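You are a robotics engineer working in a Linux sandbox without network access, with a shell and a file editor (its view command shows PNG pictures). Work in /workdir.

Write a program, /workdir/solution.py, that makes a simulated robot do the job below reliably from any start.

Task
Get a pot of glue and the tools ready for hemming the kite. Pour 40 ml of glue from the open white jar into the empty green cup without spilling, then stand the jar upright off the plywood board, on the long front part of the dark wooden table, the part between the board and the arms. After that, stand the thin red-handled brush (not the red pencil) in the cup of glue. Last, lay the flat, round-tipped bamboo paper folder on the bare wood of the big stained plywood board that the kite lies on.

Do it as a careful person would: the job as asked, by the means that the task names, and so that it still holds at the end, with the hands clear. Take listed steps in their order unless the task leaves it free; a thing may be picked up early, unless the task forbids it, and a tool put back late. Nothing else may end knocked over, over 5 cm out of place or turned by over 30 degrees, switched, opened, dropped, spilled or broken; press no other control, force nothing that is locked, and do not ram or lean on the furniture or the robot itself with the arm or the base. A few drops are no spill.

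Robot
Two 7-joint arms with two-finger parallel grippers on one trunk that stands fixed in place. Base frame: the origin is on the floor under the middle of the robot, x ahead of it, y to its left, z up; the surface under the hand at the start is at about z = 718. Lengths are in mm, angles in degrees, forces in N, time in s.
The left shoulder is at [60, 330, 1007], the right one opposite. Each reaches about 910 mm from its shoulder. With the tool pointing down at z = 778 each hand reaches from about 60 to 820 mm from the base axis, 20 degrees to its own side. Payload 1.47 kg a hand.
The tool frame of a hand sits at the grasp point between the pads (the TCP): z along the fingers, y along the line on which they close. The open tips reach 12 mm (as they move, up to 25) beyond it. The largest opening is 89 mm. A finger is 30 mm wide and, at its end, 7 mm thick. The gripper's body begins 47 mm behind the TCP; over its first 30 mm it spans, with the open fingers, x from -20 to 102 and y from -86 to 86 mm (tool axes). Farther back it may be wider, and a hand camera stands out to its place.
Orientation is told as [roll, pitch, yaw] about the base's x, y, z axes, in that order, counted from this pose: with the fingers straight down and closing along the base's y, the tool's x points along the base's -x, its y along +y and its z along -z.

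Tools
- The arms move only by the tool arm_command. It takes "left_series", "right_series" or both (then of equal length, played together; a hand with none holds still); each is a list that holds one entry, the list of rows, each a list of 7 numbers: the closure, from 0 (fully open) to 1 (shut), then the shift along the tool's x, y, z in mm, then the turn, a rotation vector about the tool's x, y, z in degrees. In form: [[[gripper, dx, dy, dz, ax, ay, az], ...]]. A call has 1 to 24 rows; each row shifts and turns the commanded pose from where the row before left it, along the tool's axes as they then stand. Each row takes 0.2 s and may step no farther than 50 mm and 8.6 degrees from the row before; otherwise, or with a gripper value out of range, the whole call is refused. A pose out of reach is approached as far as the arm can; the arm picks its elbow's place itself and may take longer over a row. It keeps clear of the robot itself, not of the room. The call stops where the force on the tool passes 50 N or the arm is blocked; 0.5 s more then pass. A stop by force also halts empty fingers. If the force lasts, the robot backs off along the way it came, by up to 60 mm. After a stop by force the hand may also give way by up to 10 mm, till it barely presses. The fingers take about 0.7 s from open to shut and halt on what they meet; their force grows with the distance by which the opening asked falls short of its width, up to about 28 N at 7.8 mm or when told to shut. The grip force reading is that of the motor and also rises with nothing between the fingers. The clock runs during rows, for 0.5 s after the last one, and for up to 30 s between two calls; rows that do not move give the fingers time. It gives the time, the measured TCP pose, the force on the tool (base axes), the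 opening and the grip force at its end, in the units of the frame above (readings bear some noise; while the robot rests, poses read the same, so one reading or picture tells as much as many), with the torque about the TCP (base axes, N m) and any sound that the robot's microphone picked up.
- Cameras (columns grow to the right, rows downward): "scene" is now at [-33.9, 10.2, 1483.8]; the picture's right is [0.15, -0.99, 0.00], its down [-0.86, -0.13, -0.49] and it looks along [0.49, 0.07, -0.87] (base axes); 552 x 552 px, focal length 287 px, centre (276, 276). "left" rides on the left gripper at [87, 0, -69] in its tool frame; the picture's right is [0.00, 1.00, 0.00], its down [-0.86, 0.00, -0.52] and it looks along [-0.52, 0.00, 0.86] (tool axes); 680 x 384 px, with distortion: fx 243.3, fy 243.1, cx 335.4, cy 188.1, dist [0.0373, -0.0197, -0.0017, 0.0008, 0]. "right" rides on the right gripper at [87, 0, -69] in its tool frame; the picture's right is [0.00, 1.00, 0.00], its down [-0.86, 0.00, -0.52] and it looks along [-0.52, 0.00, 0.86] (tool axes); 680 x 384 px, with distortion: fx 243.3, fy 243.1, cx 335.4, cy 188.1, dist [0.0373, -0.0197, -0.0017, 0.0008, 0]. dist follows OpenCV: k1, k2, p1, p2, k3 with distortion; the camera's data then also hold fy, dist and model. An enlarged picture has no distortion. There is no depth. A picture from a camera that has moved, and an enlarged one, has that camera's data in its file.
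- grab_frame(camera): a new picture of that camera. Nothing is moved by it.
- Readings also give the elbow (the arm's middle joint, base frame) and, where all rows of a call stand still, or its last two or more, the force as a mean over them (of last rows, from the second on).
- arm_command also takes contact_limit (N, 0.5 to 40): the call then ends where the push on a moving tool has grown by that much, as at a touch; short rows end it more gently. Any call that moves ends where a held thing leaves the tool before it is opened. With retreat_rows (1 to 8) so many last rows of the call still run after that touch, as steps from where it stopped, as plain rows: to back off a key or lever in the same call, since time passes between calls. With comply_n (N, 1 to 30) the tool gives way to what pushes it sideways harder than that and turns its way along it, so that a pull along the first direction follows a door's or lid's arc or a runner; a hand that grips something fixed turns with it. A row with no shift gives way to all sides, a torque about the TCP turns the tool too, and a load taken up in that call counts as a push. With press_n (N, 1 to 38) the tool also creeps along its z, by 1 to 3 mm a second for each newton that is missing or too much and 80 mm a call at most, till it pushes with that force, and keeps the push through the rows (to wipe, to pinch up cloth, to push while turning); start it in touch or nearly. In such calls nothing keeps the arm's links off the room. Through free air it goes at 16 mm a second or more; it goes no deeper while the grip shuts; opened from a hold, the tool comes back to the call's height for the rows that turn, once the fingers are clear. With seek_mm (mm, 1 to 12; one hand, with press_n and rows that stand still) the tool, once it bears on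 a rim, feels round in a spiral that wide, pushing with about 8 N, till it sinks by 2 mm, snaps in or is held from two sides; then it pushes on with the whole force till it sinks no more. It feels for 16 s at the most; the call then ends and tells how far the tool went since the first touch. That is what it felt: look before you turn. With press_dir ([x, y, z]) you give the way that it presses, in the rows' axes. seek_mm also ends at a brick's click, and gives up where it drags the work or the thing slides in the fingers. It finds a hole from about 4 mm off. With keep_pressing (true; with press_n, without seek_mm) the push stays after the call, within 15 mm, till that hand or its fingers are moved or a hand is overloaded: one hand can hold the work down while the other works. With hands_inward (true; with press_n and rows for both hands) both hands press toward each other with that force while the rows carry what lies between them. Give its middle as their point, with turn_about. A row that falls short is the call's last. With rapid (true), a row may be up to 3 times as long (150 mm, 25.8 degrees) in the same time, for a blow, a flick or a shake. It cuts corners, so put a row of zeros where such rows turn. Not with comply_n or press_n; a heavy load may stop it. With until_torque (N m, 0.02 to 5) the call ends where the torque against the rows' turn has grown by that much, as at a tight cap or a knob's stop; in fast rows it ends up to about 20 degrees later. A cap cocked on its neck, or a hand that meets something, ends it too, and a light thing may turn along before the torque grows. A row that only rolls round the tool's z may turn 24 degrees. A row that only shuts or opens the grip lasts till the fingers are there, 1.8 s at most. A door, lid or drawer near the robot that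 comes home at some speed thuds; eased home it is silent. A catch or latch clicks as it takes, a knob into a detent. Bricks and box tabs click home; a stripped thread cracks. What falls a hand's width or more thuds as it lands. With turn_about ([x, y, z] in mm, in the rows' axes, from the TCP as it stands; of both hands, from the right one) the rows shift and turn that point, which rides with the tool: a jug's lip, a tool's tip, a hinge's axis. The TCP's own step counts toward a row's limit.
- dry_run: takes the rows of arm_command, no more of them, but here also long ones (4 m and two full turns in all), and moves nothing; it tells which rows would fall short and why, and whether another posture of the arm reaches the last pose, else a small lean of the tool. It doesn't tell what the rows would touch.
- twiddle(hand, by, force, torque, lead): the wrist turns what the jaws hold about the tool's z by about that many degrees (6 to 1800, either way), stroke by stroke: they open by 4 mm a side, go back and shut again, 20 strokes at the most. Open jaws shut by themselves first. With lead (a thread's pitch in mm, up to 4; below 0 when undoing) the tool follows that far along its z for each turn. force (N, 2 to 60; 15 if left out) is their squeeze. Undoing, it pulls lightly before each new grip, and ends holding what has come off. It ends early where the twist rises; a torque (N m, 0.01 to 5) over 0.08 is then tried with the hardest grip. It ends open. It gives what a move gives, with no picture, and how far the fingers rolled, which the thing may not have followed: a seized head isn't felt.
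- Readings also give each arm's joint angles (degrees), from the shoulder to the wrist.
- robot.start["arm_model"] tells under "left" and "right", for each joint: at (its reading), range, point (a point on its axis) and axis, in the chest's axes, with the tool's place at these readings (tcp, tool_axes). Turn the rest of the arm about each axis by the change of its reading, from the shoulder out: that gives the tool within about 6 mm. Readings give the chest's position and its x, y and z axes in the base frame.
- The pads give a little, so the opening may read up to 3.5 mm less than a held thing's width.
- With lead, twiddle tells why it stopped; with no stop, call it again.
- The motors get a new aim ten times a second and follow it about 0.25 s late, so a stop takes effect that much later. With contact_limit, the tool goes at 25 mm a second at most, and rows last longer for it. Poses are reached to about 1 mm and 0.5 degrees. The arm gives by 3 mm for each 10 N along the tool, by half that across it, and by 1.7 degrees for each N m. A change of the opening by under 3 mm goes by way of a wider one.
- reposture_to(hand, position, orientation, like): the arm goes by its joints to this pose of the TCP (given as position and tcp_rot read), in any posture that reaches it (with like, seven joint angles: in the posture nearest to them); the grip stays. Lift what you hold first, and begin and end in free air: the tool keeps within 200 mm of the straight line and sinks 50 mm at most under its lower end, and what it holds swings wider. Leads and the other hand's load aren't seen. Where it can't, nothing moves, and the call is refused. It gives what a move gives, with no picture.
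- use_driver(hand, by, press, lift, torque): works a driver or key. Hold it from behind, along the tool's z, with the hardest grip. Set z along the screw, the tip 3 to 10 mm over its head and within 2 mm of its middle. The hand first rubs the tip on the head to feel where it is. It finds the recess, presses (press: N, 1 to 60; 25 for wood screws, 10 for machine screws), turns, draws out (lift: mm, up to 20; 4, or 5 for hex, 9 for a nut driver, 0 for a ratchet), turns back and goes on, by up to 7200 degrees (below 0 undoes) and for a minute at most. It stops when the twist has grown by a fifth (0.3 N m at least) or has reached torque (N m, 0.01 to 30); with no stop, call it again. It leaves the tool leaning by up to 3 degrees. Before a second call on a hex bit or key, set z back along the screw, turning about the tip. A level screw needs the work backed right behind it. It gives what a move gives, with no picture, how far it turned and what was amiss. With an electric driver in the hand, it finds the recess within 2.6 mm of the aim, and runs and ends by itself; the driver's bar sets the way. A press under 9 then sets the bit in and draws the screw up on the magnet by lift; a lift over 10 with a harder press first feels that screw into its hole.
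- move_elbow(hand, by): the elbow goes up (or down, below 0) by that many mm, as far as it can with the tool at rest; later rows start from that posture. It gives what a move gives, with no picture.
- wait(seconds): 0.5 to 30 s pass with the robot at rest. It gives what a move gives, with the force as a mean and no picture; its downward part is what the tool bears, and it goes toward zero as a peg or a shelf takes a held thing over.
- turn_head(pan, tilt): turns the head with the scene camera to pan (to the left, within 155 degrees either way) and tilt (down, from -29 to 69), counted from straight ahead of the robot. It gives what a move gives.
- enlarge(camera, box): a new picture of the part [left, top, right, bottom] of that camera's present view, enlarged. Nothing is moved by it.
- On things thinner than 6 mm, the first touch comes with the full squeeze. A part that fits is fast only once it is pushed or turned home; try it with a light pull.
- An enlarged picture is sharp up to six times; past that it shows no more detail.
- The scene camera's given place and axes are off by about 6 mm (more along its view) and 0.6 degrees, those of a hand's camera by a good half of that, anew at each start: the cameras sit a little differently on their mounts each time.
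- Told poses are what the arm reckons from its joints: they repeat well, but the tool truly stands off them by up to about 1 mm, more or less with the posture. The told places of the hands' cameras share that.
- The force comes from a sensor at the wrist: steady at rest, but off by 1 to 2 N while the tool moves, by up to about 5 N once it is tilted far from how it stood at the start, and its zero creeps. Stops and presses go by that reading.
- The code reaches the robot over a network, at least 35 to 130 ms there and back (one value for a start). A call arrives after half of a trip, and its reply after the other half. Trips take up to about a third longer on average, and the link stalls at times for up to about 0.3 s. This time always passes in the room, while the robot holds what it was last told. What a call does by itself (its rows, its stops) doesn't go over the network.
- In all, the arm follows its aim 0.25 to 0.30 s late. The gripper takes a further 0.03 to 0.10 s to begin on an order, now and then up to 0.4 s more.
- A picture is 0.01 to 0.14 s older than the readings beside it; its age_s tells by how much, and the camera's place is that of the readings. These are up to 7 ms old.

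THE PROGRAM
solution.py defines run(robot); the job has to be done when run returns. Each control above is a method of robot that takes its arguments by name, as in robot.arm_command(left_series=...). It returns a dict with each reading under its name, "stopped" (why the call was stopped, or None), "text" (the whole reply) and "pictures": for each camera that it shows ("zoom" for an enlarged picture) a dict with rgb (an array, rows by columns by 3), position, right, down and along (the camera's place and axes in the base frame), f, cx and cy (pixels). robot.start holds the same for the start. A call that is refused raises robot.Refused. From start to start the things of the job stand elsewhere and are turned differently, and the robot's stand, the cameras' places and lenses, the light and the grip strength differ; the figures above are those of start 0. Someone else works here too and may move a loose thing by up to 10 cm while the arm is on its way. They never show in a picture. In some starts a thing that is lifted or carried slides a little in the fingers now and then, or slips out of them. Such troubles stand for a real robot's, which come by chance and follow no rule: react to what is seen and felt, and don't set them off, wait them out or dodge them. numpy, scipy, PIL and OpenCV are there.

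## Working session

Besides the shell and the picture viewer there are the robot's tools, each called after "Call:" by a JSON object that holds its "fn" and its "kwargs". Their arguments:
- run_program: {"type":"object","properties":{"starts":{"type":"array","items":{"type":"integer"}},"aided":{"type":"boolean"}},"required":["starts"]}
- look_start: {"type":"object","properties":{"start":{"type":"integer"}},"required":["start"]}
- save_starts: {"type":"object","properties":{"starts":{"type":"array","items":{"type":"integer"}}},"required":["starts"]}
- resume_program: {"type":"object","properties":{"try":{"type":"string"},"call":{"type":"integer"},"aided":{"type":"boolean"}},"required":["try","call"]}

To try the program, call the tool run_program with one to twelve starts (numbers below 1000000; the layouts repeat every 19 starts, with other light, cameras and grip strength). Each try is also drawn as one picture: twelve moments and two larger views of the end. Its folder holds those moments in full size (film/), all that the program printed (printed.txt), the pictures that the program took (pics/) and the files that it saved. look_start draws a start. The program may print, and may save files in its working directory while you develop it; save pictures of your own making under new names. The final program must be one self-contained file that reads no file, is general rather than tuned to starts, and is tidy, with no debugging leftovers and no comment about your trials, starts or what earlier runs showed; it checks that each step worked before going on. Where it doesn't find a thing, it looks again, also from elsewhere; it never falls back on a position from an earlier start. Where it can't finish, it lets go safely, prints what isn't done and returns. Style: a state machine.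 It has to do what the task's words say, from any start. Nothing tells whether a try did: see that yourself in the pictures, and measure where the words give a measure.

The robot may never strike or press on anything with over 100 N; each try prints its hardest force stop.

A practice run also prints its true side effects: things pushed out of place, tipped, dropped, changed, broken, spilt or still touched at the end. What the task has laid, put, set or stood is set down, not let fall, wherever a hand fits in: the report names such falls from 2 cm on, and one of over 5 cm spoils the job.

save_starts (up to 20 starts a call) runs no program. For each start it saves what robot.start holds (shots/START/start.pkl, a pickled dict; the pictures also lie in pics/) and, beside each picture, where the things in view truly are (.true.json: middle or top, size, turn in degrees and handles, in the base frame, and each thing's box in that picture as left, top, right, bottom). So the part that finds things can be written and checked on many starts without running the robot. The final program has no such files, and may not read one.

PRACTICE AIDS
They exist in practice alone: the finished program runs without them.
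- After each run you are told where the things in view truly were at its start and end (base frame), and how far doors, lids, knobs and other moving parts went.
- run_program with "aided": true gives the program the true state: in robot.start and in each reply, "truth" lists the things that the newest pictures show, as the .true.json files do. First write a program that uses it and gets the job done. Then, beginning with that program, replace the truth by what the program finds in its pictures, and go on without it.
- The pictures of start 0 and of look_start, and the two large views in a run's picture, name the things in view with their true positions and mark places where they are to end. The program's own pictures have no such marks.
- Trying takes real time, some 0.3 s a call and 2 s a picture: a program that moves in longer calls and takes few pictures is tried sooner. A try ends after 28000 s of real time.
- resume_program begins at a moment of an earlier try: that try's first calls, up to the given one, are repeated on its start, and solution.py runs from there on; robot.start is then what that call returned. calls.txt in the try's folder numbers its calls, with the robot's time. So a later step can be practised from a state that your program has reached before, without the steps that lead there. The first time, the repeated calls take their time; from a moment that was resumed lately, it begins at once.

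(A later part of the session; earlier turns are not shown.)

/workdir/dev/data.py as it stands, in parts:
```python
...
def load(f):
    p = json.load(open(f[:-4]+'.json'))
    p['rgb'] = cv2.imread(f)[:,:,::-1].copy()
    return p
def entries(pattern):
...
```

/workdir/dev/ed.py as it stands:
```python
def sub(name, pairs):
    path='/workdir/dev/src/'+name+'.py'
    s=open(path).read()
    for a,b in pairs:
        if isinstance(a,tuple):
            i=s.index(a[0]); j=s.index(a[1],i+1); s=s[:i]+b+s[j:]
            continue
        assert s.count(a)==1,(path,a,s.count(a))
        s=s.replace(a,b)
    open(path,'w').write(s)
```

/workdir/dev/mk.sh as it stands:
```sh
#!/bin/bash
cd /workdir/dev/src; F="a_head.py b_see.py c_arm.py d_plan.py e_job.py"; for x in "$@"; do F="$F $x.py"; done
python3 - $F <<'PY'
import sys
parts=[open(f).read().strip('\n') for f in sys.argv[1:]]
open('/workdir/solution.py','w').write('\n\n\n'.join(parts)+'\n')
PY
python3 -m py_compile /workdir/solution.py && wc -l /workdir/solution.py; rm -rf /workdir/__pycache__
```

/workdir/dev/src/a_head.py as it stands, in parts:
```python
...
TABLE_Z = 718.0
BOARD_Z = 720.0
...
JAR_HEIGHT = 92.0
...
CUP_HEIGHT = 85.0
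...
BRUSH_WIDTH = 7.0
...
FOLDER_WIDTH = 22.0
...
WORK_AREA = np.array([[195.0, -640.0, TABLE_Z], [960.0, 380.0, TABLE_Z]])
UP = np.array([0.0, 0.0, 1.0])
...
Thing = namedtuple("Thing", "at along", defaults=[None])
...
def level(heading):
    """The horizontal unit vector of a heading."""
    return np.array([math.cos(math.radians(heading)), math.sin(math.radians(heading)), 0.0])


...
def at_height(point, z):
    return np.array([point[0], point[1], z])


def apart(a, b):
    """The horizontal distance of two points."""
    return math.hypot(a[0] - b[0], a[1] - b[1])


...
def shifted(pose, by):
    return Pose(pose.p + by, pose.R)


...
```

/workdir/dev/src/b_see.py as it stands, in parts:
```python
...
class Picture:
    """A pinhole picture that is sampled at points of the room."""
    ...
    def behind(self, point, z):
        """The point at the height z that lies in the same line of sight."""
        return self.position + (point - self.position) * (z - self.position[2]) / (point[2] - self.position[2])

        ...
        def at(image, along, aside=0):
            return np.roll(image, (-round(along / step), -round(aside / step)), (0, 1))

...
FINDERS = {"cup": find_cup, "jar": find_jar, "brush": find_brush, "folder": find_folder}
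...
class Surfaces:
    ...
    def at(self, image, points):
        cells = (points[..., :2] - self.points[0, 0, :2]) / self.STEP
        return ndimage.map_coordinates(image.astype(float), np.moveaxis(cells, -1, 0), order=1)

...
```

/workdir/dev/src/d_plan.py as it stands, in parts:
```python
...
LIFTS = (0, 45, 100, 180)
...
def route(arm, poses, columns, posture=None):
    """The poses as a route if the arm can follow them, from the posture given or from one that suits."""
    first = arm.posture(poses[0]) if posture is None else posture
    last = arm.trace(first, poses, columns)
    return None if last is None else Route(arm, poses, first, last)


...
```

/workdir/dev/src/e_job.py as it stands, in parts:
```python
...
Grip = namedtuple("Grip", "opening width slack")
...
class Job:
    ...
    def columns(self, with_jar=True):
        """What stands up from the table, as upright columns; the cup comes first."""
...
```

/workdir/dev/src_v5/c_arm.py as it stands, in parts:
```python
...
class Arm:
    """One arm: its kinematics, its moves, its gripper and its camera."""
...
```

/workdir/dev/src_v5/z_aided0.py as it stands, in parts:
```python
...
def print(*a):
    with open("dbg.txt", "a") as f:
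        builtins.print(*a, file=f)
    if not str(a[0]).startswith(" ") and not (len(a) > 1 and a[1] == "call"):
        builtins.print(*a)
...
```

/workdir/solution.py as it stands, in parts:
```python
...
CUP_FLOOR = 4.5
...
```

```bash
cd /workdir; python3 - <<'EOF'
import sys; sys.path.insert(0,'dev')
from ed import sub
sub('b_see',[
('''    def sample(self, points):''','''    def foot(self, centre, z, height):
        """Where a thing stands on the surface z, given its height and the centre of its top as judged by its size.

        From low down the size tells the distance best, from high up the known height does.
        """
        by_size = 1 / (1 + ((self.position[2] - z - height) / 160) ** 2)
        return at_height(by_size * centre + (1 - by_size) * self.behind(centre, z + height), z)

    def sample(self, points):'''),
('share, expected = 0.0, np.linalg.norm(centre - picture.position)','share, expected = 0.0, centre[2]'),
('''    return centre, share * (abs(np.linalg.norm(centre - picture.position) / expected - 1) < 0.15)''',
 '''    return centre, share * (abs(centre[2] - expected) < max(20.0, 0.15 * (picture.position[2] - expected)))'''),
('Thing(picture.behind(rim, TABLE_Z + CUP_HEIGHT) - CUP_HEIGHT * UP)','Thing(picture.foot(rim, TABLE_Z, CUP_HEIGHT))'),
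('Thing(picture.behind(mouth, top) - JAR_HEIGHT * UP)','Thing(picture.foot(mouth, top - JAR_HEIGHT, JAR_HEIGHT))'),
])
EOF
cat > dev/c7.py <<'EOF'
import sys; sys.path.insert(0,'/workdir/dev')
from data import *
exec(''.join(open(f'/workdir/dev/src/{n}.py').read()+'\n' for n in ('a_head','b_see')))
D={}
for e in entries(sys.argv[1]):
    for n,area,r in e.get('finds',[]):
        if n in sys.argv[2:]:
            picture=Picture(load(e['file'])); area=np.array(area)
            t=FINDERS[n](picture,area)
            if (t is None)!=(r is None) or (t is not None and apart(t.at,r)>12): print(e['run'],e['n'],e['state'],n,e['camera'],r and np.round(r),t and t.at.round())
            elif t is not None: D.setdefault((n,e['state'],e['camera']=='scene'),[]).append(apart(t.at,r))
for k,v in D.items(): print(k,len(v),np.quantile(v,[.5,.9,1]).round(1))
EOF
(python3 dev/c7.py '02[467]*' cup > /tmp/o1 & python3 dev/c7.py '02[467]*' jar > /tmp/o2; wait); cat /tmp/o1 /tmp/o2
```

```text
024_start105 118 SURVEY cup scene [497.  23. 718.] [490.  11. 718.]
024_start105 119 SURVEY cup scene [495.  22. 718.] [488.  10. 718.]
024_start105 135 SURVEY cup scene [496.  23. 718.] [490.  11. 718.]
024_start105 136 SURVEY cup scene [495.  22. 718.] [488.  10. 718.]
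024_start105 163 SURVEY cup scene [496.  23. 718.] [490.  11. 718.]
024_start105 164 SURVEY cup scene [495.  22. 718.] [488.  10. 718.]
024_start107 112 RECOVER cup scene [538.   1. 718.] [552.   3. 718.]
024_start107 113 RECOVER cup scene [537.   0. 718.] [550.   2. 718.]
024_start107 124 RECOVER cup scene [538.   1. 718.] [552.   3. 718.]
024_start107 125 RECOVER cup scene [537.   0. 718.] [550.   2. 718.]
024_start107 136 RECOVER cup scene [537.   1. 718.] [552.   3. 718.]
024_start107 137 RECOVER cup scene [537.   0. 718.] [550.   2. 718.]
024_start107 148 RECOVER cup scene [538.   1. 718.] [552.   3. 718.]
024_start107 149 RECOVER cup scene [537.  -0. 718.] [550.   2. 718.]
024_start107 170 SURVEY cup scene [538.   1. 718.] [552.   3. 718.]
024_start107 171 SURVEY cup scene [537.   0. 718.] [550.   2. 718.]
024_start107 200 RECOVER cup scene [538.   1. 718.] [552.   3. 718.]
024_start107 201 RECOVER cup scene [537.  -0. 718.] [550.   2. 718.]
024_start107 212 RECOVER cup scene [538.   1. 718.] [552.   3. 718.]
024_start107 213 RECOVER cup scene [537.  -0. 718.] [550.   2. 718.]
024_start107 224 RECOVER cup scene [538.   1. 718.] [552.   3. 718.]
024_start107 225 RECOVER cup scene [537.  -0. 718.] [550.   2. 718.]
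024_start107 236 RECOVER cup scene [537.   1. 718.] [552.   3. 718.]
024_start107 237 RECOVER cup scene [537.   0. 718.] [550.   2. 718.]
024_start107 258 SURVEY cup scene [538.   1. 718.] [552.   3. 718.]
024_start107 259 SURVEY cup scene [537.   0. 718.] [550.   2. 718.]
024_start107 288 RECOVER cup scene [538.   1. 718.] [552.   3. 718.]
024_start107 289 RECOVER cup scene [537.  -0. 718.] [550.   2. 718.]
024_start107 300 RECOVER cup scene [538.   1. 718.] [552.   3. 718.]
024_start107 301 RECOVER cup scene [537.   0. 718.] [550.   2. 718.]
024_start107 312 RECOVER cup scene [537.   1. 718.] [552.   3. 718.]
024_start107 313 RECOVER cup scene [537.   1. 718.] [550.   2. 718.]
026_start115 120 SURVEY cup scene [511. -54. 718.] [525. -57. 718.]
026_start115 121 SURVEY cup scene [510. -55. 718.] [523. -58. 718.]
026_start115 148 SURVEY cup scene [511. -54. 718.] [525. -57. 718.]
026_start115 149 SURVEY cup scene [510. -55. 718.] [523. -58. 718.]
026_start117 210 SURVEY cup scene [421.  76. 718.] [414.  90. 718.]
026_start117 211 SURVEY cup scene [421.  75. 718.] [413.  89. 718.]
026_start117 231 SURVEY cup scene [423.  76. 718.] [416.  90. 718.]
026_start117 232 SURVEY cup scene [421.  75. 718.] [414.  89. 718.]
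026_start117 259 SURVEY cup scene [423.  76. 718.] [416.  90. 718.]
026_start117 260 SURVEY cup scene [421.  75. 718.] [414.  89. 718.]
027_start200 125 SURVEY cup scene [492.  25. 718.] [509.  38. 718.]
027_start200 126 SURVEY cup scene [490.  24. 718.] [506.  37. 718.]
027_start200 146 SURVEY cup scene [492.  25. 718.] [508.  38. 718.]
027_start200 147 SURVEY cup scene [490.  24. 718.] [506.  37. 718.]
027_start200 175 SURVEY cup scene [491.  25. 718.] [508.  38. 718.]
027_start200 176 SURVEY cup scene [490.  24. 718.] [506.  37. 718.]
027_start203 123 SURVEY cup scene [520. -29. 718.] [500. -29. 718.]
027_start203 124 SURVEY cup scene [520. -30. 718.] [500. -30. 718.]
027_start203 152 SURVEY cup scene [520. -29. 718.] [500. -29. 718.]
027_start203 153 SURVEY cup scene [520. -30. 718.] [500. -30. 718.]
027_start205 122 SURVEY cup scene [554. -21. 718.] [534. -25. 718.]
027_start205 123 SURVEY cup scene [553. -22. 718.] [533. -26. 718.]
027_start205 151 SURVEY cup scene [554. -21. 718.] [534. -25. 718.]
027_start205 152 SURVEY cup scene [553. -22. 718.] [533. -26. 718.]
027_start206 27 BRING_JAR cup right None [326. -39. 718.]
027_start206 38 BRING_JAR cup right None [326. -39. 718.]
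027_start206 50 BRING_JAR cup right None [326. -39. 718.]
027_start206 63 BRING_JAR cup right None [325. -38. 718.]
027_start206 77 BRING_JAR cup right None [326. -38. 718.]
027_start206 118 BRING_JAR cup right [322. -19. 718.] [325. -35. 718.]
027_start206 213 SURVEY cup scene [326. -28. 718.] [342. -33. 718.]
027_start206 214 SURVEY cup scene [325. -29. 718.] [341. -34. 718.]
027_start206 242 SURVEY cup scene [326. -28. 718.] [342. -33. 718.]
027_start206 243 SURVEY cup scene [325. -29. 718.] [341. -34. 718.]
027_start208 130 TAKE_FOLDER cup right [371.  68. 718.] None
027_start211 101 TAKE_BRUSH cup right [564. -69. 718.] None
('cup', 'SURVEY', True) 282 [ 0.7  9.4 11.1]
('cup', 'TAKE_JAR', False) 23 [1.7 2.5 2.9]
('cup', 'BRING_JAR', False) 104 [ 1.7  6.4 11.4]
('cup', 'BRING_BRUSH', False) 67 [1.4 2.9 4.6]
('cup', 'TAKE_BRUSH', False) 14 [ 3.3  8.2 11.8]
('cup', 'TAKE_FOLDER', False) 16 [1.4 3.8 4.4]
('cup', 'RECOVER', True) 44 [ 9.   9.9 10.3]
024_start100 6 SURVEY jar scene [812. -52. 719.] None
024_start100 41 SURVEY jar scene [822. -37. 719.] None
024_start100 118 SURVEY jar scene [445. 225. 719.] None
024_start100 152 SURVEY jar scene [455. 219. 719.] None
024_start100 181 SURVEY jar scene [455. 219. 719.] None
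024_start101 6 SURVEY jar scene [ 816. -108.  719.] None
024_start101 83 SURVEY jar scene [291. 118. 719.] None
024_start101 117 SURVEY jar scene [287. 125. 719.] None
024_start101 145 SURVEY jar scene [287. 125. 719.] None
024_start102 6 SURVEY jar scene [809. -38. 719.] None
024_start102 83 SURVEY jar scene [267. 293. 719.] None
024_start102 120 SURVEY jar scene [258. 287. 719.] None
024_start102 149 SURVEY jar scene [258. 287. 719.] None
024_start103 6 SURVEY jar scene [780. -32. 719.] None
024_start103 83 SURVEY jar scene [323. 156. 719.] None
024_start103 107 SURVEY jar scene [323. 156. 719.] None
024_start103 136 SURVEY jar scene [323. 156. 719.] None
024_start103 171 SURVEY jar scene [320. 157. 719.] None
024_start103 199 SURVEY jar scene [320. 157. 719.] None
024_start104 6 SURVEY jar scene [790.   1. 719.] None
024_start104 83 SURVEY jar scene [386. 221. 719.] None
024_start104 118 SURVEY jar scene [385. 223. 719.] None
024_start104 146 SURVEY jar scene [384. 223. 719.] None
024_start105 83 SURVEY jar scene [347. 244. 719.] None
024_start105 119 SURVEY jar scene [353. 256. 719.] None
024_start105 120 SURVEY jar scene [352. 255. 719.] [346. 244. 719.]
024_start105 136 SURVEY jar scene [353. 256. 719.] None
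024_start105 137 SURVEY jar scene [352. 255. 719.] [346. 244. 719.]
024_start105 164 SURVEY jar scene [353. 256. 719.] None
024_start105 165 SURVEY jar scene [352. 255. 719.] [346. 244. 719.]
024_start106 6 SURVEY jar scene [761. -27. 719.] None
024_start106 83 SURVEY jar scene [322. 169. 719.] None
024_start106 118 SURVEY jar scene [319. 161. 719.] None
024_start106 147 SURVEY jar scene [319. 161. 719.] None
024_start107 83 SURVEY jar scene [359. 162. 719.] None
024_start107 171 SURVEY jar scene [345. 160. 719.] None
024_start107 172 SURVEY jar scene [344. 159. 719.] [358. 161. 719.]
024_start107 259 SURVEY jar scene [345. 160. 719.] None
024_start107 260 SURVEY jar scene [344. 159. 719.] [358. 161. 719.]
024_start108 6 SURVEY jar scene [830. -48. 719.] None
024_start108 55 SURVEY jar scene [833. -52. 719.] None
024_start108 132 SURVEY jar scene [361. 168. 719.] None
024_start108 218 SURVEY jar scene [356. 159. 719.] None
024_start108 304 SURVEY jar scene [357. 159. 719.] None
024_start109 6 SURVEY jar scene [750. -35. 719.] None
024_start109 83 SURVEY jar scene [284. 220. 719.] None
024_start109 90 TAKE_BRUSH jar right [291. 214. 719.] [282. 230. 719.]
024_start109 118 SURVEY jar scene [289. 222. 719.] None
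024_start109 129 SURVEY jar scene [289. 222. 719.] None
024_start109 140 SURVEY jar scene [289. 222. 719.] None
024_start109 151 SURVEY jar scene [289. 222. 719.] None
024_start109 162 SURVEY jar scene [289. 222. 719.] None
024_start109 173 SURVEY jar scene [289. 222. 719.] None
024_start109 184 SURVEY jar scene [289. 222. 719.] None
024_start109 219 SURVEY jar scene [289. 222. 719.] None
026_start110 6 SURVEY jar scene [818. -37. 719.] None
026_start110 83 SURVEY jar scene [385. 168. 719.] None
026_start110 118 SURVEY jar scene [385. 168. 719.] None
026_start110 147 SURVEY jar scene [385. 168. 719.] None
026_start111 6 SURVEY jar scene [718. -72. 719.] None
026_start111 83 SURVEY jar scene [250. 220. 719.] None
026_start111 110 SURVEY jar scene [250. 220. 719.] None
026_start111 145 SURVEY jar scene [259. 220. 719.] None
026_start111 173 SURVEY jar scene [259. 220. 719.] None
026_start112 6 SURVEY jar scene [715. -29. 719.] None
026_start112 94 SURVEY jar scene [358. 213. 719.] None
026_start112 192 SURVEY jar scene [352. 220. 719.] None
026_start112 269 SURVEY jar scene [352. 221. 719.] None
026_start112 297 SURVEY jar scene [352. 221. 719.] None
026_start113 6 SURVEY jar scene [740.  39. 719.] None
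026_start113 89 SURVEY jar scene [416. 255. 719.] None
026_start113 124 SURVEY jar scene [417. 257. 719.] None
026_start113 152 SURVEY jar scene [417. 257. 719.] None
026_start114 6 SURVEY jar scene [735.  22. 719.] None
026_start114 92 SURVEY jar scene [395. 258. 719.] None
026_start114 128 SURVEY jar scene [385. 255. 719.] None
026_start114 156 SURVEY jar scene [385. 255. 719.] None
026_start115 6 SURVEY jar scene [743. -93. 719.] None
026_start115 86 SURVEY jar scene [330. 126. 719.] None
026_start115 121 SURVEY jar scene [316. 128. 719.] None
026_start115 122 SURVEY jar scene [315. 127. 719.] [328. 125. 719.]
026_start115 149 SURVEY jar scene [316. 128. 719.] None
026_start115 150 SURVEY jar scene [315. 127. 719.] [328. 125. 719.]
026_start116 6 SURVEY jar scene [733. -93. 719.] None
026_start116 83 SURVEY jar scene [418. 131. 719.] None
026_start116 120 SURVEY jar scene [417. 129. 719.] None
026_start116 148 SURVEY jar scene [417. 129. 719.] None
026_start117 6 SURVEY jar scene [807.  26. 719.] None
026_start117 17 TAKE_JAR jar right None [808.  25. 719.]
026_start117 24 SURVEY jar scene [807.  26. 719.] None
026_start117 36 TAKE_JAR jar right None [810.  25. 719.]
026_start117 43 SURVEY jar scene [807.  26. 719.] None
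026_start117 52 TAKE_JAR jar right None [813.  22. 719.]
026_start117 59 SURVEY jar scene [807.  26. 719.] None
026_start117 149 SURVEY jar scene [ 286. -214.  719.] None
026_start117 176 SURVEY jar scene [ 286. -214.  719.] None
026_start117 211 SURVEY jar scene [ 293. -229.  719.] None
026_start117 212 SURVEY jar scene [ 292. -229.  719.] [ 285. -215.  719.]
026_start117 232 SURVEY jar scene [ 293. -229.  719.] None
026_start117 233 SURVEY jar scene [ 292. -229.  719.] [ 285. -215.  719.]
026_start117 260 SURVEY jar scene [ 293. -229.  719.] None
026_start117 261 SURVEY jar scene [ 292. -229.  719.] [ 285. -215.  719.]
026_start118 6 SURVEY jar scene [711. -28. 719.] None
026_start118 102 SURVEY jar scene [390. 218. 719.] None
026_start118 122 SURVEY jar scene [390. 218. 719.] None
026_start118 158 SURVEY jar scene [385. 218. 719.] None
026_start118 189 SURVEY jar scene [385. 218. 719.] None
026_start118 190 SURVEY jar scene [384. 218. 719.] None
026_start126 86 SURVEY jar scene [357. 154. 719.] None
026_start126 121 SURVEY jar scene [354. 157. 719.] None
026_start126 149 SURVEY jar scene [354. 157. 719.] None
026_start127 6 SURVEY jar scene [826. -53. 719.] None
026_start127 86 SURVEY jar scene [326. 156. 719.] None
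026_start127 104 SURVEY jar scene [326. 156. 719.] None
026_start127 131 SURVEY jar scene [326. 156. 719.] None
026_start127 162 SURVEY jar scene [326. 156. 719.] None
026_start127 193 SURVEY jar scene [326. 156. 719.] None
026_start128 6 SURVEY jar scene [754. -26. 719.] None
026_start128 92 SURVEY jar scene [292. 228. 719.] None
026_start128 127 SURVEY jar scene [293. 221. 719.] None
026_start128 156 SURVEY jar scene [293. 221. 719.] None
027_start200 92 SURVEY jar scene [364. 232. 719.] None
027_start200 126 SURVEY jar scene [347. 220. 719.] None
027_start200 127 SURVEY jar scene [346. 219. 719.] [363. 231. 719.]
027_start200 147 SURVEY jar scene [347. 220. 719.] None
027_start200 148 SURVEY jar scene [346. 219. 719.] [363. 231. 719.]
027_start200 176 SURVEY jar scene [347. 220. 719.] None
027_start200 177 SURVEY jar scene [346. 219. 719.] [363. 231. 719.]
027_start201 6 SURVEY jar scene [761. -41. 719.] None
027_start201 86 SURVEY jar scene [389. 186. 719.] None
027_start201 121 SURVEY jar scene [387. 191. 719.] None
027_start201 150 SURVEY jar scene [387. 191. 719.] None
027_start202 86 SURVEY jar scene [345. 161. 719.] None
027_start202 121 SURVEY jar scene [351. 161. 719.] None
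027_start202 138 SURVEY jar scene [351. 161. 719.] None
027_start202 167 SURVEY jar scene [351. 161. 719.] None
027_start203 6 SURVEY jar scene [796. -60. 719.] None
027_start203 89 SURVEY jar scene [339. 159. 719.] None
027_start203 124 SURVEY jar scene [359. 159. 719.] None
027_start203 125 SURVEY jar scene [357. 158. 719.] [338. 158. 719.]
027_start203 153 SURVEY jar scene [359. 159. 719.] None
027_start203 154 SURVEY jar scene [357. 158. 719.] [338. 158. 719.]
027_start204 6 SURVEY jar scene [757. -35. 719.] None
027_start204 92 SURVEY jar scene [270. 248. 719.] None
027_start204 127 SURVEY jar scene [263. 247. 719.] None
027_start204 156 SURVEY jar scene [263. 247. 719.] None
027_start205 6 SURVEY jar scene [790. -57. 719.] None
027_start205 89 SURVEY jar scene [370. 154. 719.] None
027_start205 123 SURVEY jar scene [390. 158. 719.] None
027_start205 124 SURVEY jar scene [389. 157. 719.] [369. 153. 719.]
027_start205 152 SURVEY jar scene [390. 158. 719.] None
027_start205 153 SURVEY jar scene [389. 157. 719.] [369. 153. 719.]
027_start206 6 SURVEY jar scene [744. -63. 719.] None
027_start206 92 SURVEY jar scene [743. -61. 719.] None
027_start206 180 SURVEY jar scene [305. 223. 719.] None
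027_start206 214 SURVEY jar scene [289. 228. 719.] None
027_start206 215 SURVEY jar scene [288. 227. 719.] [304. 220. 719.]
027_start206 243 SURVEY jar scene [289. 228. 719.] None
027_start206 244 SURVEY jar scene [288. 227. 719.] [304. 222. 719.]
027_start207 6 SURVEY jar scene [709. -22. 719.] None
027_start207 94 SURVEY jar scene [349. 220. 719.] None
027_start207 129 SURVEY jar scene [348. 220. 719.] None
027_start207 158 SURVEY jar scene [348. 220. 719.] None
027_start208 6 SURVEY jar scene [739.  45. 719.] None
027_start208 89 SURVEY jar scene [420. 263. 719.] None
027_start208 124 SURVEY jar scene [421. 253. 719.] None
027_start208 153 SURVEY jar scene [421. 253. 719.] None
027_start209 6 SURVEY jar scene [714.  16. 719.] None
027_start209 83 SURVEY jar scene [380. 246. 719.] None
027_start209 117 SURVEY jar scene [385. 254. 719.] None
027_start209 146 SURVEY jar scene [385. 254. 719.] None
027_start210 6 SURVEY jar scene [710. -97. 719.] None
027_start210 86 SURVEY jar scene [321. 127. 719.] None
027_start210 121 SURVEY jar scene [329. 126. 719.] None
027_start210 149 SURVEY jar scene [329. 126. 719.] None
027_start211 6 SURVEY jar scene [725. -87. 719.] None
027_start211 92 SURVEY jar scene [411. 132. 719.] None
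027_start211 129 SURVEY jar scene [416. 126. 719.] None
027_start211 158 SURVEY jar scene [416. 126. 719.] None
('jar', 'SURVEY', True) 145 [ 0.5  9.2 10.9]
('jar', 'TAKE_JAR', False) 116 [ 1.6  5.9 10.6]
('jar', 'TAKE_FOLDER', False) 3 [2.5 3.1 3.3]
('jar', 'TAKE_BRUSH', False) 3 [10.  11.5 11.8]
```

```bash
cd /workdir; cat > /tmp/c8.py <<'EOF'
import sys; sys.path.insert(0,'/workdir/dev')
from data import *
exec(''.join(open(f'/workdir/dev/src/{n}.py').read()+'\n' for n in ('a_head','b_see')))
f0=fit_circle
def fit_circle(picture,ch,least,centre,radius,reaches):
    r=f0(picture,ch,least,centre,radius,reaches); print('  fit',centre.round(),r[0].round(),round(r[1],2),'k',(np.linalg.norm(r[0]-picture.position)/np.linalg.norm(centre-picture.position)).round(3), picture.position.round()); return r
for run in ('027_start201','027_start204','027_start208','027_start211'):
  for e in entries(run):
    for n,area,r in e.get('finds',[]):
        if n=='jar' and e['n'] in (6,7) or n=='cup' and (run[-3:],e['n']) in (('208',130),('211',101)):
            print(run,e['n'],n,r,area,e['file']); print(FINDERS[n](Picture(load(e['file'])),np.array(area)))
EOF
python3 /tmp/c8.py; sed -n '/^def fit_circle/,/^# ---/p' dev/src/b_see.py
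```

```text
027_start201 6 jar [761.4595556227758, -41.45680856079122, 719.0] [[195.0, -640.0, 718.0], [960.0, 380.0, 718.0]] /workdir/runs/027_start201/pics/007_zoom.png
None
027_start201 7 jar [758.9812880081663, -42.293992471369926, 719.0] [[631.4595556227758, -171.45680856079122, 719.0], [891.4595556227758, 88.54319143920878, 719.0]] /workdir/runs/027_start201/pics/008_zoom.png
  fit [759. -41. 811.] [753. -42. 816.] 0.93 k 0.992 [ -24.  -17. 1496.]
Thing(at=array([758.65826678, -42.28360525, 719.        ]), along=None)
027_start204 6 jar [756.8856919877594, -35.40564577241237, 719.0] [[195.0, -640.0, 718.0], [960.0, 380.0, 718.0]] /workdir/runs/027_start204/pics/007_zoom.png
None
027_start204 7 jar [754.9039454833597, -36.35359087132434, 719.0] [[626.8856919877594, -165.40564577241236, 719.0], [886.8856919877594, 94.59435422758763, 719.0]] /workdir/runs/027_start204/pics/008_zoom.png
  fit [755. -37. 811.] [761. -37. 805.] 0.96 k 1.008 [ -24.  -18. 1496.]
Thing(at=array([755.23273736, -36.36146394, 719.        ]), along=None)
027_start208 6 jar [738.8688609075455, 44.52743345785349, 719.0] [[195.0, -640.0, 718.0], [960.0, 380.0, 718.0]] /workdir/runs/027_start208/pics/007_zoom.png
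None
027_start208 7 jar [737.5458257368502, 43.324963285191416, 719.0] [[608.8688609075455, -85.47256654214651, 719.0], [868.8688609075455, 174.52743345785348, 719.0]] /workdir/runs/027_start208/pics/008_zoom.png
  fit [737.  45. 811.] [739.  43. 810.] 0.9 k 1.002 [ -24.  -18. 1497.]
Thing(at=array([737.62239252,  43.33108272, 719.        ]), along=None)
027_start208 130 cup [370.72743617990363, 68.08327853703472, 718.0] [[333.93107587884697, 34.12462074038993, 718.0], [403.93107587884697, 104.12462074038993, 718.0]] /workdir/runs/027_start208/pics/150_zoom.png
None
027_start211 6 jar [725.3118960233637, -86.96964315070349, 719.0] [[195.0, -640.0, 718.0], [960.0, 380.0, 718.0]] /workdir/runs/027_start211/pics/007_zoom.png
None
027_start211 7 jar [723.1025671441195, -87.89459251170172, 719.0] [[595.3118960233637, -216.9696431507035, 719.0], [855.3118960233637, 43.03035684929651, 719.0]] /workdir/runs/027_start211/pics/008_zoom.png
  fit [723. -89. 811.] [719. -88. 815.] 0.89 k 0.995 [ -23.  -16. 1497.]
Thing(at=array([722.90405042, -87.87558002, 719.        ]), along=None)
027_start211 101 cup [564.213487129895, -68.87292326501733, 718.0] [[524.0516651753126, -97.43643124960673, 718.0], [594.0516651753126, -27.43643124960672, 718.0]] /workdir/runs/027_start211/pics/115_zoom.png
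  fit [561. -66. 803.] [ 574. -114.  823.] 0.3 k 0.908 [ 680. -577. 1031.]
None
def fit_circle(picture, channel, least, centre, radius, reaches):
    """Fit a level circle to the edge where the channel rises outward; give its centre and the share seen.

    The circle's distance from the camera follows from its size in the picture.
    """
    angles = around(90)
    outward = circle(np.zeros(3), 1.0, angles)
    share, expected = 0.0, centre[2]
    for reach in reaches:
        distance = np.linalg.norm(centre - picture.position)
        radii = radius + np.linspace(-reach, reach, 41)
        points = centre + radii[:, None] * outward[:, None]
        blur = max(0.5, distance / picture.f) * 20 / reach
        edge, rise = steepest_rise(channel(picture.sample(points)), radii, min(blur, 8))
        good = (rise > least) & (abs(edge - radius) < 0.9 * reach) & picture.shows(points).all(1)
        if good.sum() < 20:
            return centre, 0.0
        found = (edge[:, None] * outward)[good, :2]

        def misfit(v):
            return np.linalg.norm(found - v[:2], axis=1) - radius - v[2]

        shift = least_squares(misfit, np.zeros(3), loss="cauchy", f_scale=0.12 * reach).x
        share = np.sum(abs(misfit(shift)) < 1.3) / len(angles)
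        centre = picture.position + (centre + [*shift[:2], 0] - picture.position) * radius / (radius + shift[2])
    return centre, share * (abs(centre[2] - expected) < max(20.0, 0.15 * (picture.position[2] - expected)))


# ---------------------------------------------------------------- the things
```

```bash
cd /workdir; cat > dev/c9.py <<'EOF'
import sys; sys.path.insert(0,'/workdir/dev')
from data import *
exec(''.join(open(f'/workdir/dev/src/{n}.py').read()+'\n' for n in ('a_head','b_see')))
n=0;miss=[]
for e in entries(sys.argv[1]):
    if e['camera']=='scene' and e['state']=='SURVEY' and e['k']==1:
        p=Picture(load(e['file'])); n+=1
        for k in ('cup','jar'):
            if FINDERS[k](p,WORK_AREA) is None: miss.append((e['run'],e['n'],k))
print(n,miss)
EOF
(python3 dev/c9.py '02[46]*' > /tmp/o1 & python3 dev/c9.py '027*' > /tmp/o2; wait); cat /tmp/o1 /tmp/o2
```

```text
101 []
51 []
```

View /workdir/runs/027_start206/film.png

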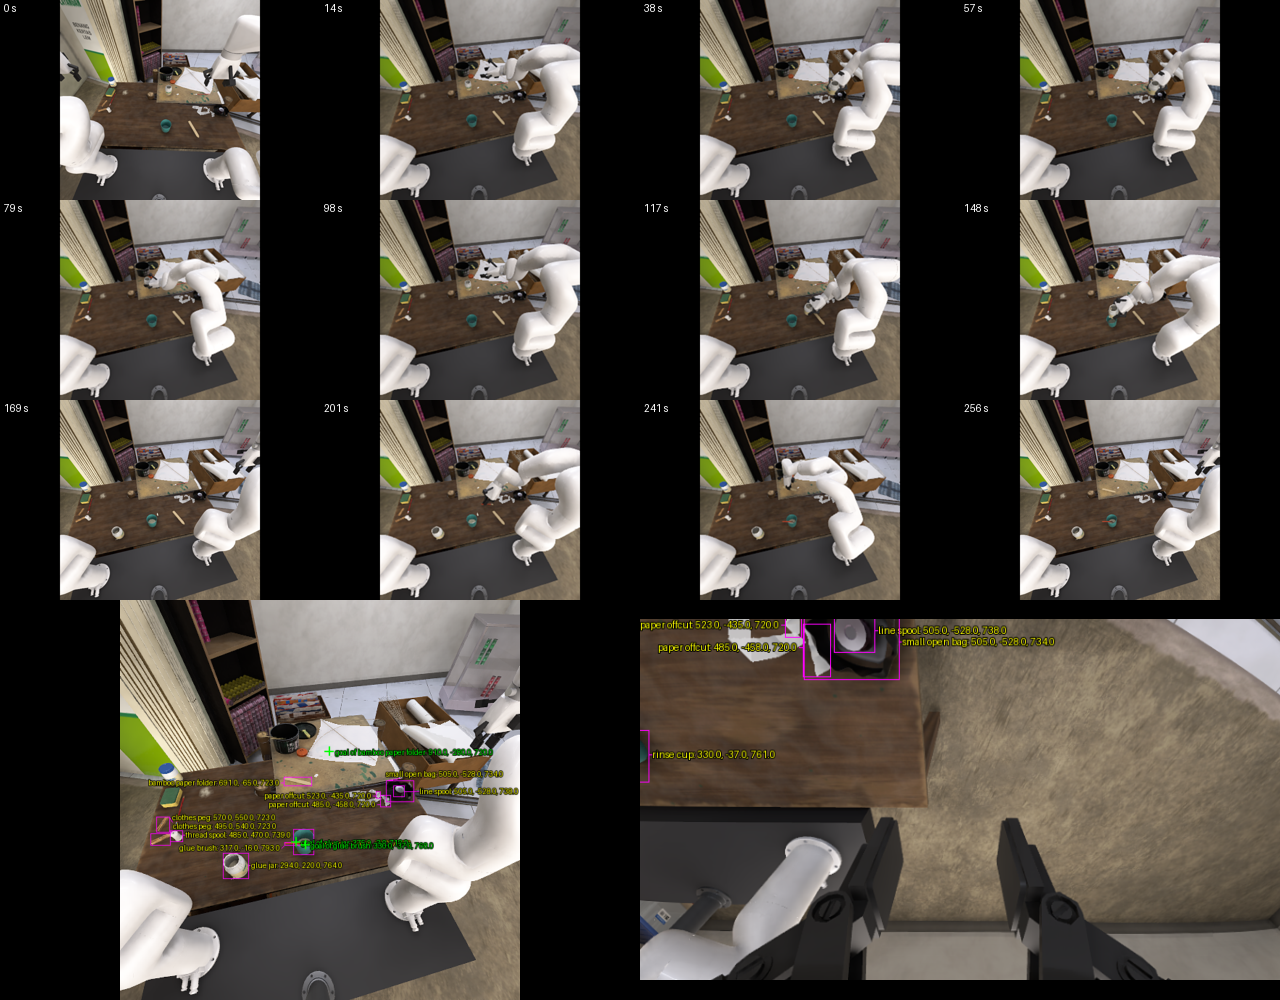

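```bash
cd /workdir; python3 - <<'EOF'
import sys; sys.path.insert(0,'dev')
from ed import sub
sub('d_plan',[('((-8, 40, 19), (-14, CUP_FLOOR + 7, 26))','((-8, 40, 18), (-13, CUP_FLOOR + 6, 23))')])
EOF
cat > dev/tidy.py <<'EOF'
import ast,re
s=open('/workdir/solution.py').read(); t=ast.parse(s)
names=set()
for n in ast.walk(t):
    if isinstance(n,(ast.FunctionDef,ast.ClassDef)): names.add(n.name)
    elif isinstance(n,ast.alias): names.add((n.asname or n.name).split('.')[-1])
    elif isinstance(n,ast.Name) and isinstance(n.ctx,ast.Store): names.add(n.id)
    elif isinstance(n,ast.Attribute) and isinstance(n.ctx,ast.Store): names.add(n.attr)
    elif isinstance(n,ast.arg): names.add(n.arg)
print('once:',[n for n in sorted(names) if len(re.findall(r'\b'+n+r'\b',s))<2 and n.upper() not in s])
print('once const:',[n for n in sorted(names) if n.isupper() and len(re.findall(r'\b'+n+r'\b',s))<2])
print('long:',[(i+1,len(l)) for i,l in enumerate(s.split('\n')) if len(l)>120])
EOF
dev/mk.sh; python3 dev/tidy.py
```

```text
1680 /workdir/solution.py
once: []
once const: []
long: [(616, 125), (785, 122), (991, 122), (1152, 121), (1399, 123), (1633, 127)]
```

```bash
cd /workdir; for n in 616 785 991 1152 1399 1633; do sed -n "$((n-2)),$((n+1))p" solution.py; echo --; done
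```

```text
            stained = np.clip(35 - self.room(~self.stain, bars), 0, 25).mean(1)
            score = np.minimum(room, 55) - 2 * stained - 0.2 * np.maximum(bars[..., 0].max(1) - 740, 0)
            options += [(score[i], Thing(at_height(middles[i], BOARD_Z), level(heading))) for i in np.flatnonzero(room > 28)]
        places = []
--
        swing = -self.side * self.bearing(goal.p)
        weights = np.array([1, 1, 0.1, 1, 1, 1, 4.0])
        for twist, (lift, bend, roll) in product((0, 35, -35), ((30, 95, 0), (30, 95, 80), (30, 95, -80), (-20, 140, 0))):
            q = self.solve(goal, np.radians([swing - twist, lift, twist, bend, roll, 60, -1.5 * roll]), 40, weights)
--
            if hazard:
                cost += 4 * hazard(glide(start, goal, 0, bend, twist, spin) + rest[:-1])
            options += [(cost + max(lift - descent / 2, lift / 10) / 4, index, lift, bend, twist, spin) for lift in LIFTS]
    for _, index, *shape in sorted(options):
--

Grip = namedtuple("Grip", "opening width slack")
GRIPS = {"jar": Grip(Arm.FULL_OPENING, 62, 12), "brush": Grip(38, BRUSH_WIDTH, 4.5), "folder": Grip(50, FOLDER_WIDTH, 6)}

--

    def watch_jar(self):
        """Make sure that the jar is held well enough for pouring; before the glue runs, any slide is worth a new grasp."""
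        allowed = 0 if self.deepest_tilt < FIRST_TILT + 3 and self.tries[self.step] < 5 else 12
--
        arm = self.arm
        goals = (shifted(arm.pose, 200 * level(arm.side * angle)) for angle in (90, 130, 50, 170))
        found = self.pick((route(arm, [goal], self.columns(self.held != "jar"), arm.joints) for goal in goals), from_here=True)
        if found and apart(arm.pose.p, self.things["cup"].at) < 200:
--
```

```bash
cd /workdir; python3 - <<'EOF'
import sys; sys.path.insert(0,'dev')
from ed import sub
sub('b_see',[('''            options += [(score[i], Thing(at_height(middles[i], BOARD_Z), level(heading))) for i in np.flatnonzero(room > 28)]
''','''            for i in np.flatnonzero(room > 28):
                options.append((score[i], Thing(at_height(middles[i], BOARD_Z), level(heading))))
''')])
sub('c_arm',[('''        for twist, (lift, bend, roll) in product((0, 35, -35), ((30, 95, 0), (30, 95, 80), (30, 95, -80), (-20, 140, 0))):
''','''        seeds = ((30, 95, 0), (30, 95, 80), (30, 95, -80), (-20, 140, 0))
        for twist, (lift, bend, roll) in product((0, 35, -35), seeds):
''')])
sub('d_plan',[('''            options += [(cost + max(lift - descent / 2, lift / 10) / 4, index, lift, bend, twist, spin) for lift in LIFTS]
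''','''            for lift in LIFTS:
                options.append((cost + max(lift - descent / 2, lift / 10) / 4, index, lift, bend, twist, spin))
''')])
sub('e_job',[('''GRIPS = {"jar": Grip(Arm.FULL_OPENING, 62, 12), "brush": Grip(38, BRUSH_WIDTH, 4.5), "folder": Grip(50, FOLDER_WIDTH, 6)}
''','''GRIPS = {
    "jar": Grip(Arm.FULL_OPENING, 62, 12),
    "brush": Grip(38, BRUSH_WIDTH, 4.5),
    "folder": Grip(50, FOLDER_WIDTH, 6),
}
'''),
('"""Make sure that the jar is held well enough for pouring; before the glue runs, any slide is worth a new grasp."""','"""Make sure that the jar is held well enough to pour; until the glue runs, any slide is worth a new grasp."""'),
('''        arm = self.arm
        goals = (shifted(arm.pose, 200''','''        arm, columns = self.arm, self.columns(with_jar=self.held != "jar")
        goals = (shifted(arm.pose, 200'''),
('route(arm, [goal], self.columns(self.held != "jar"), arm.joints)','route(arm, [goal], columns, arm.joints)'),
])
EOF
dev/mk.sh; python3 dev/tidy.py; dev/mk.sh z_log
```

```text
1687 /workdir/solution.py
once: []
once const: []
long: []
1766 /workdir/solution.py
```

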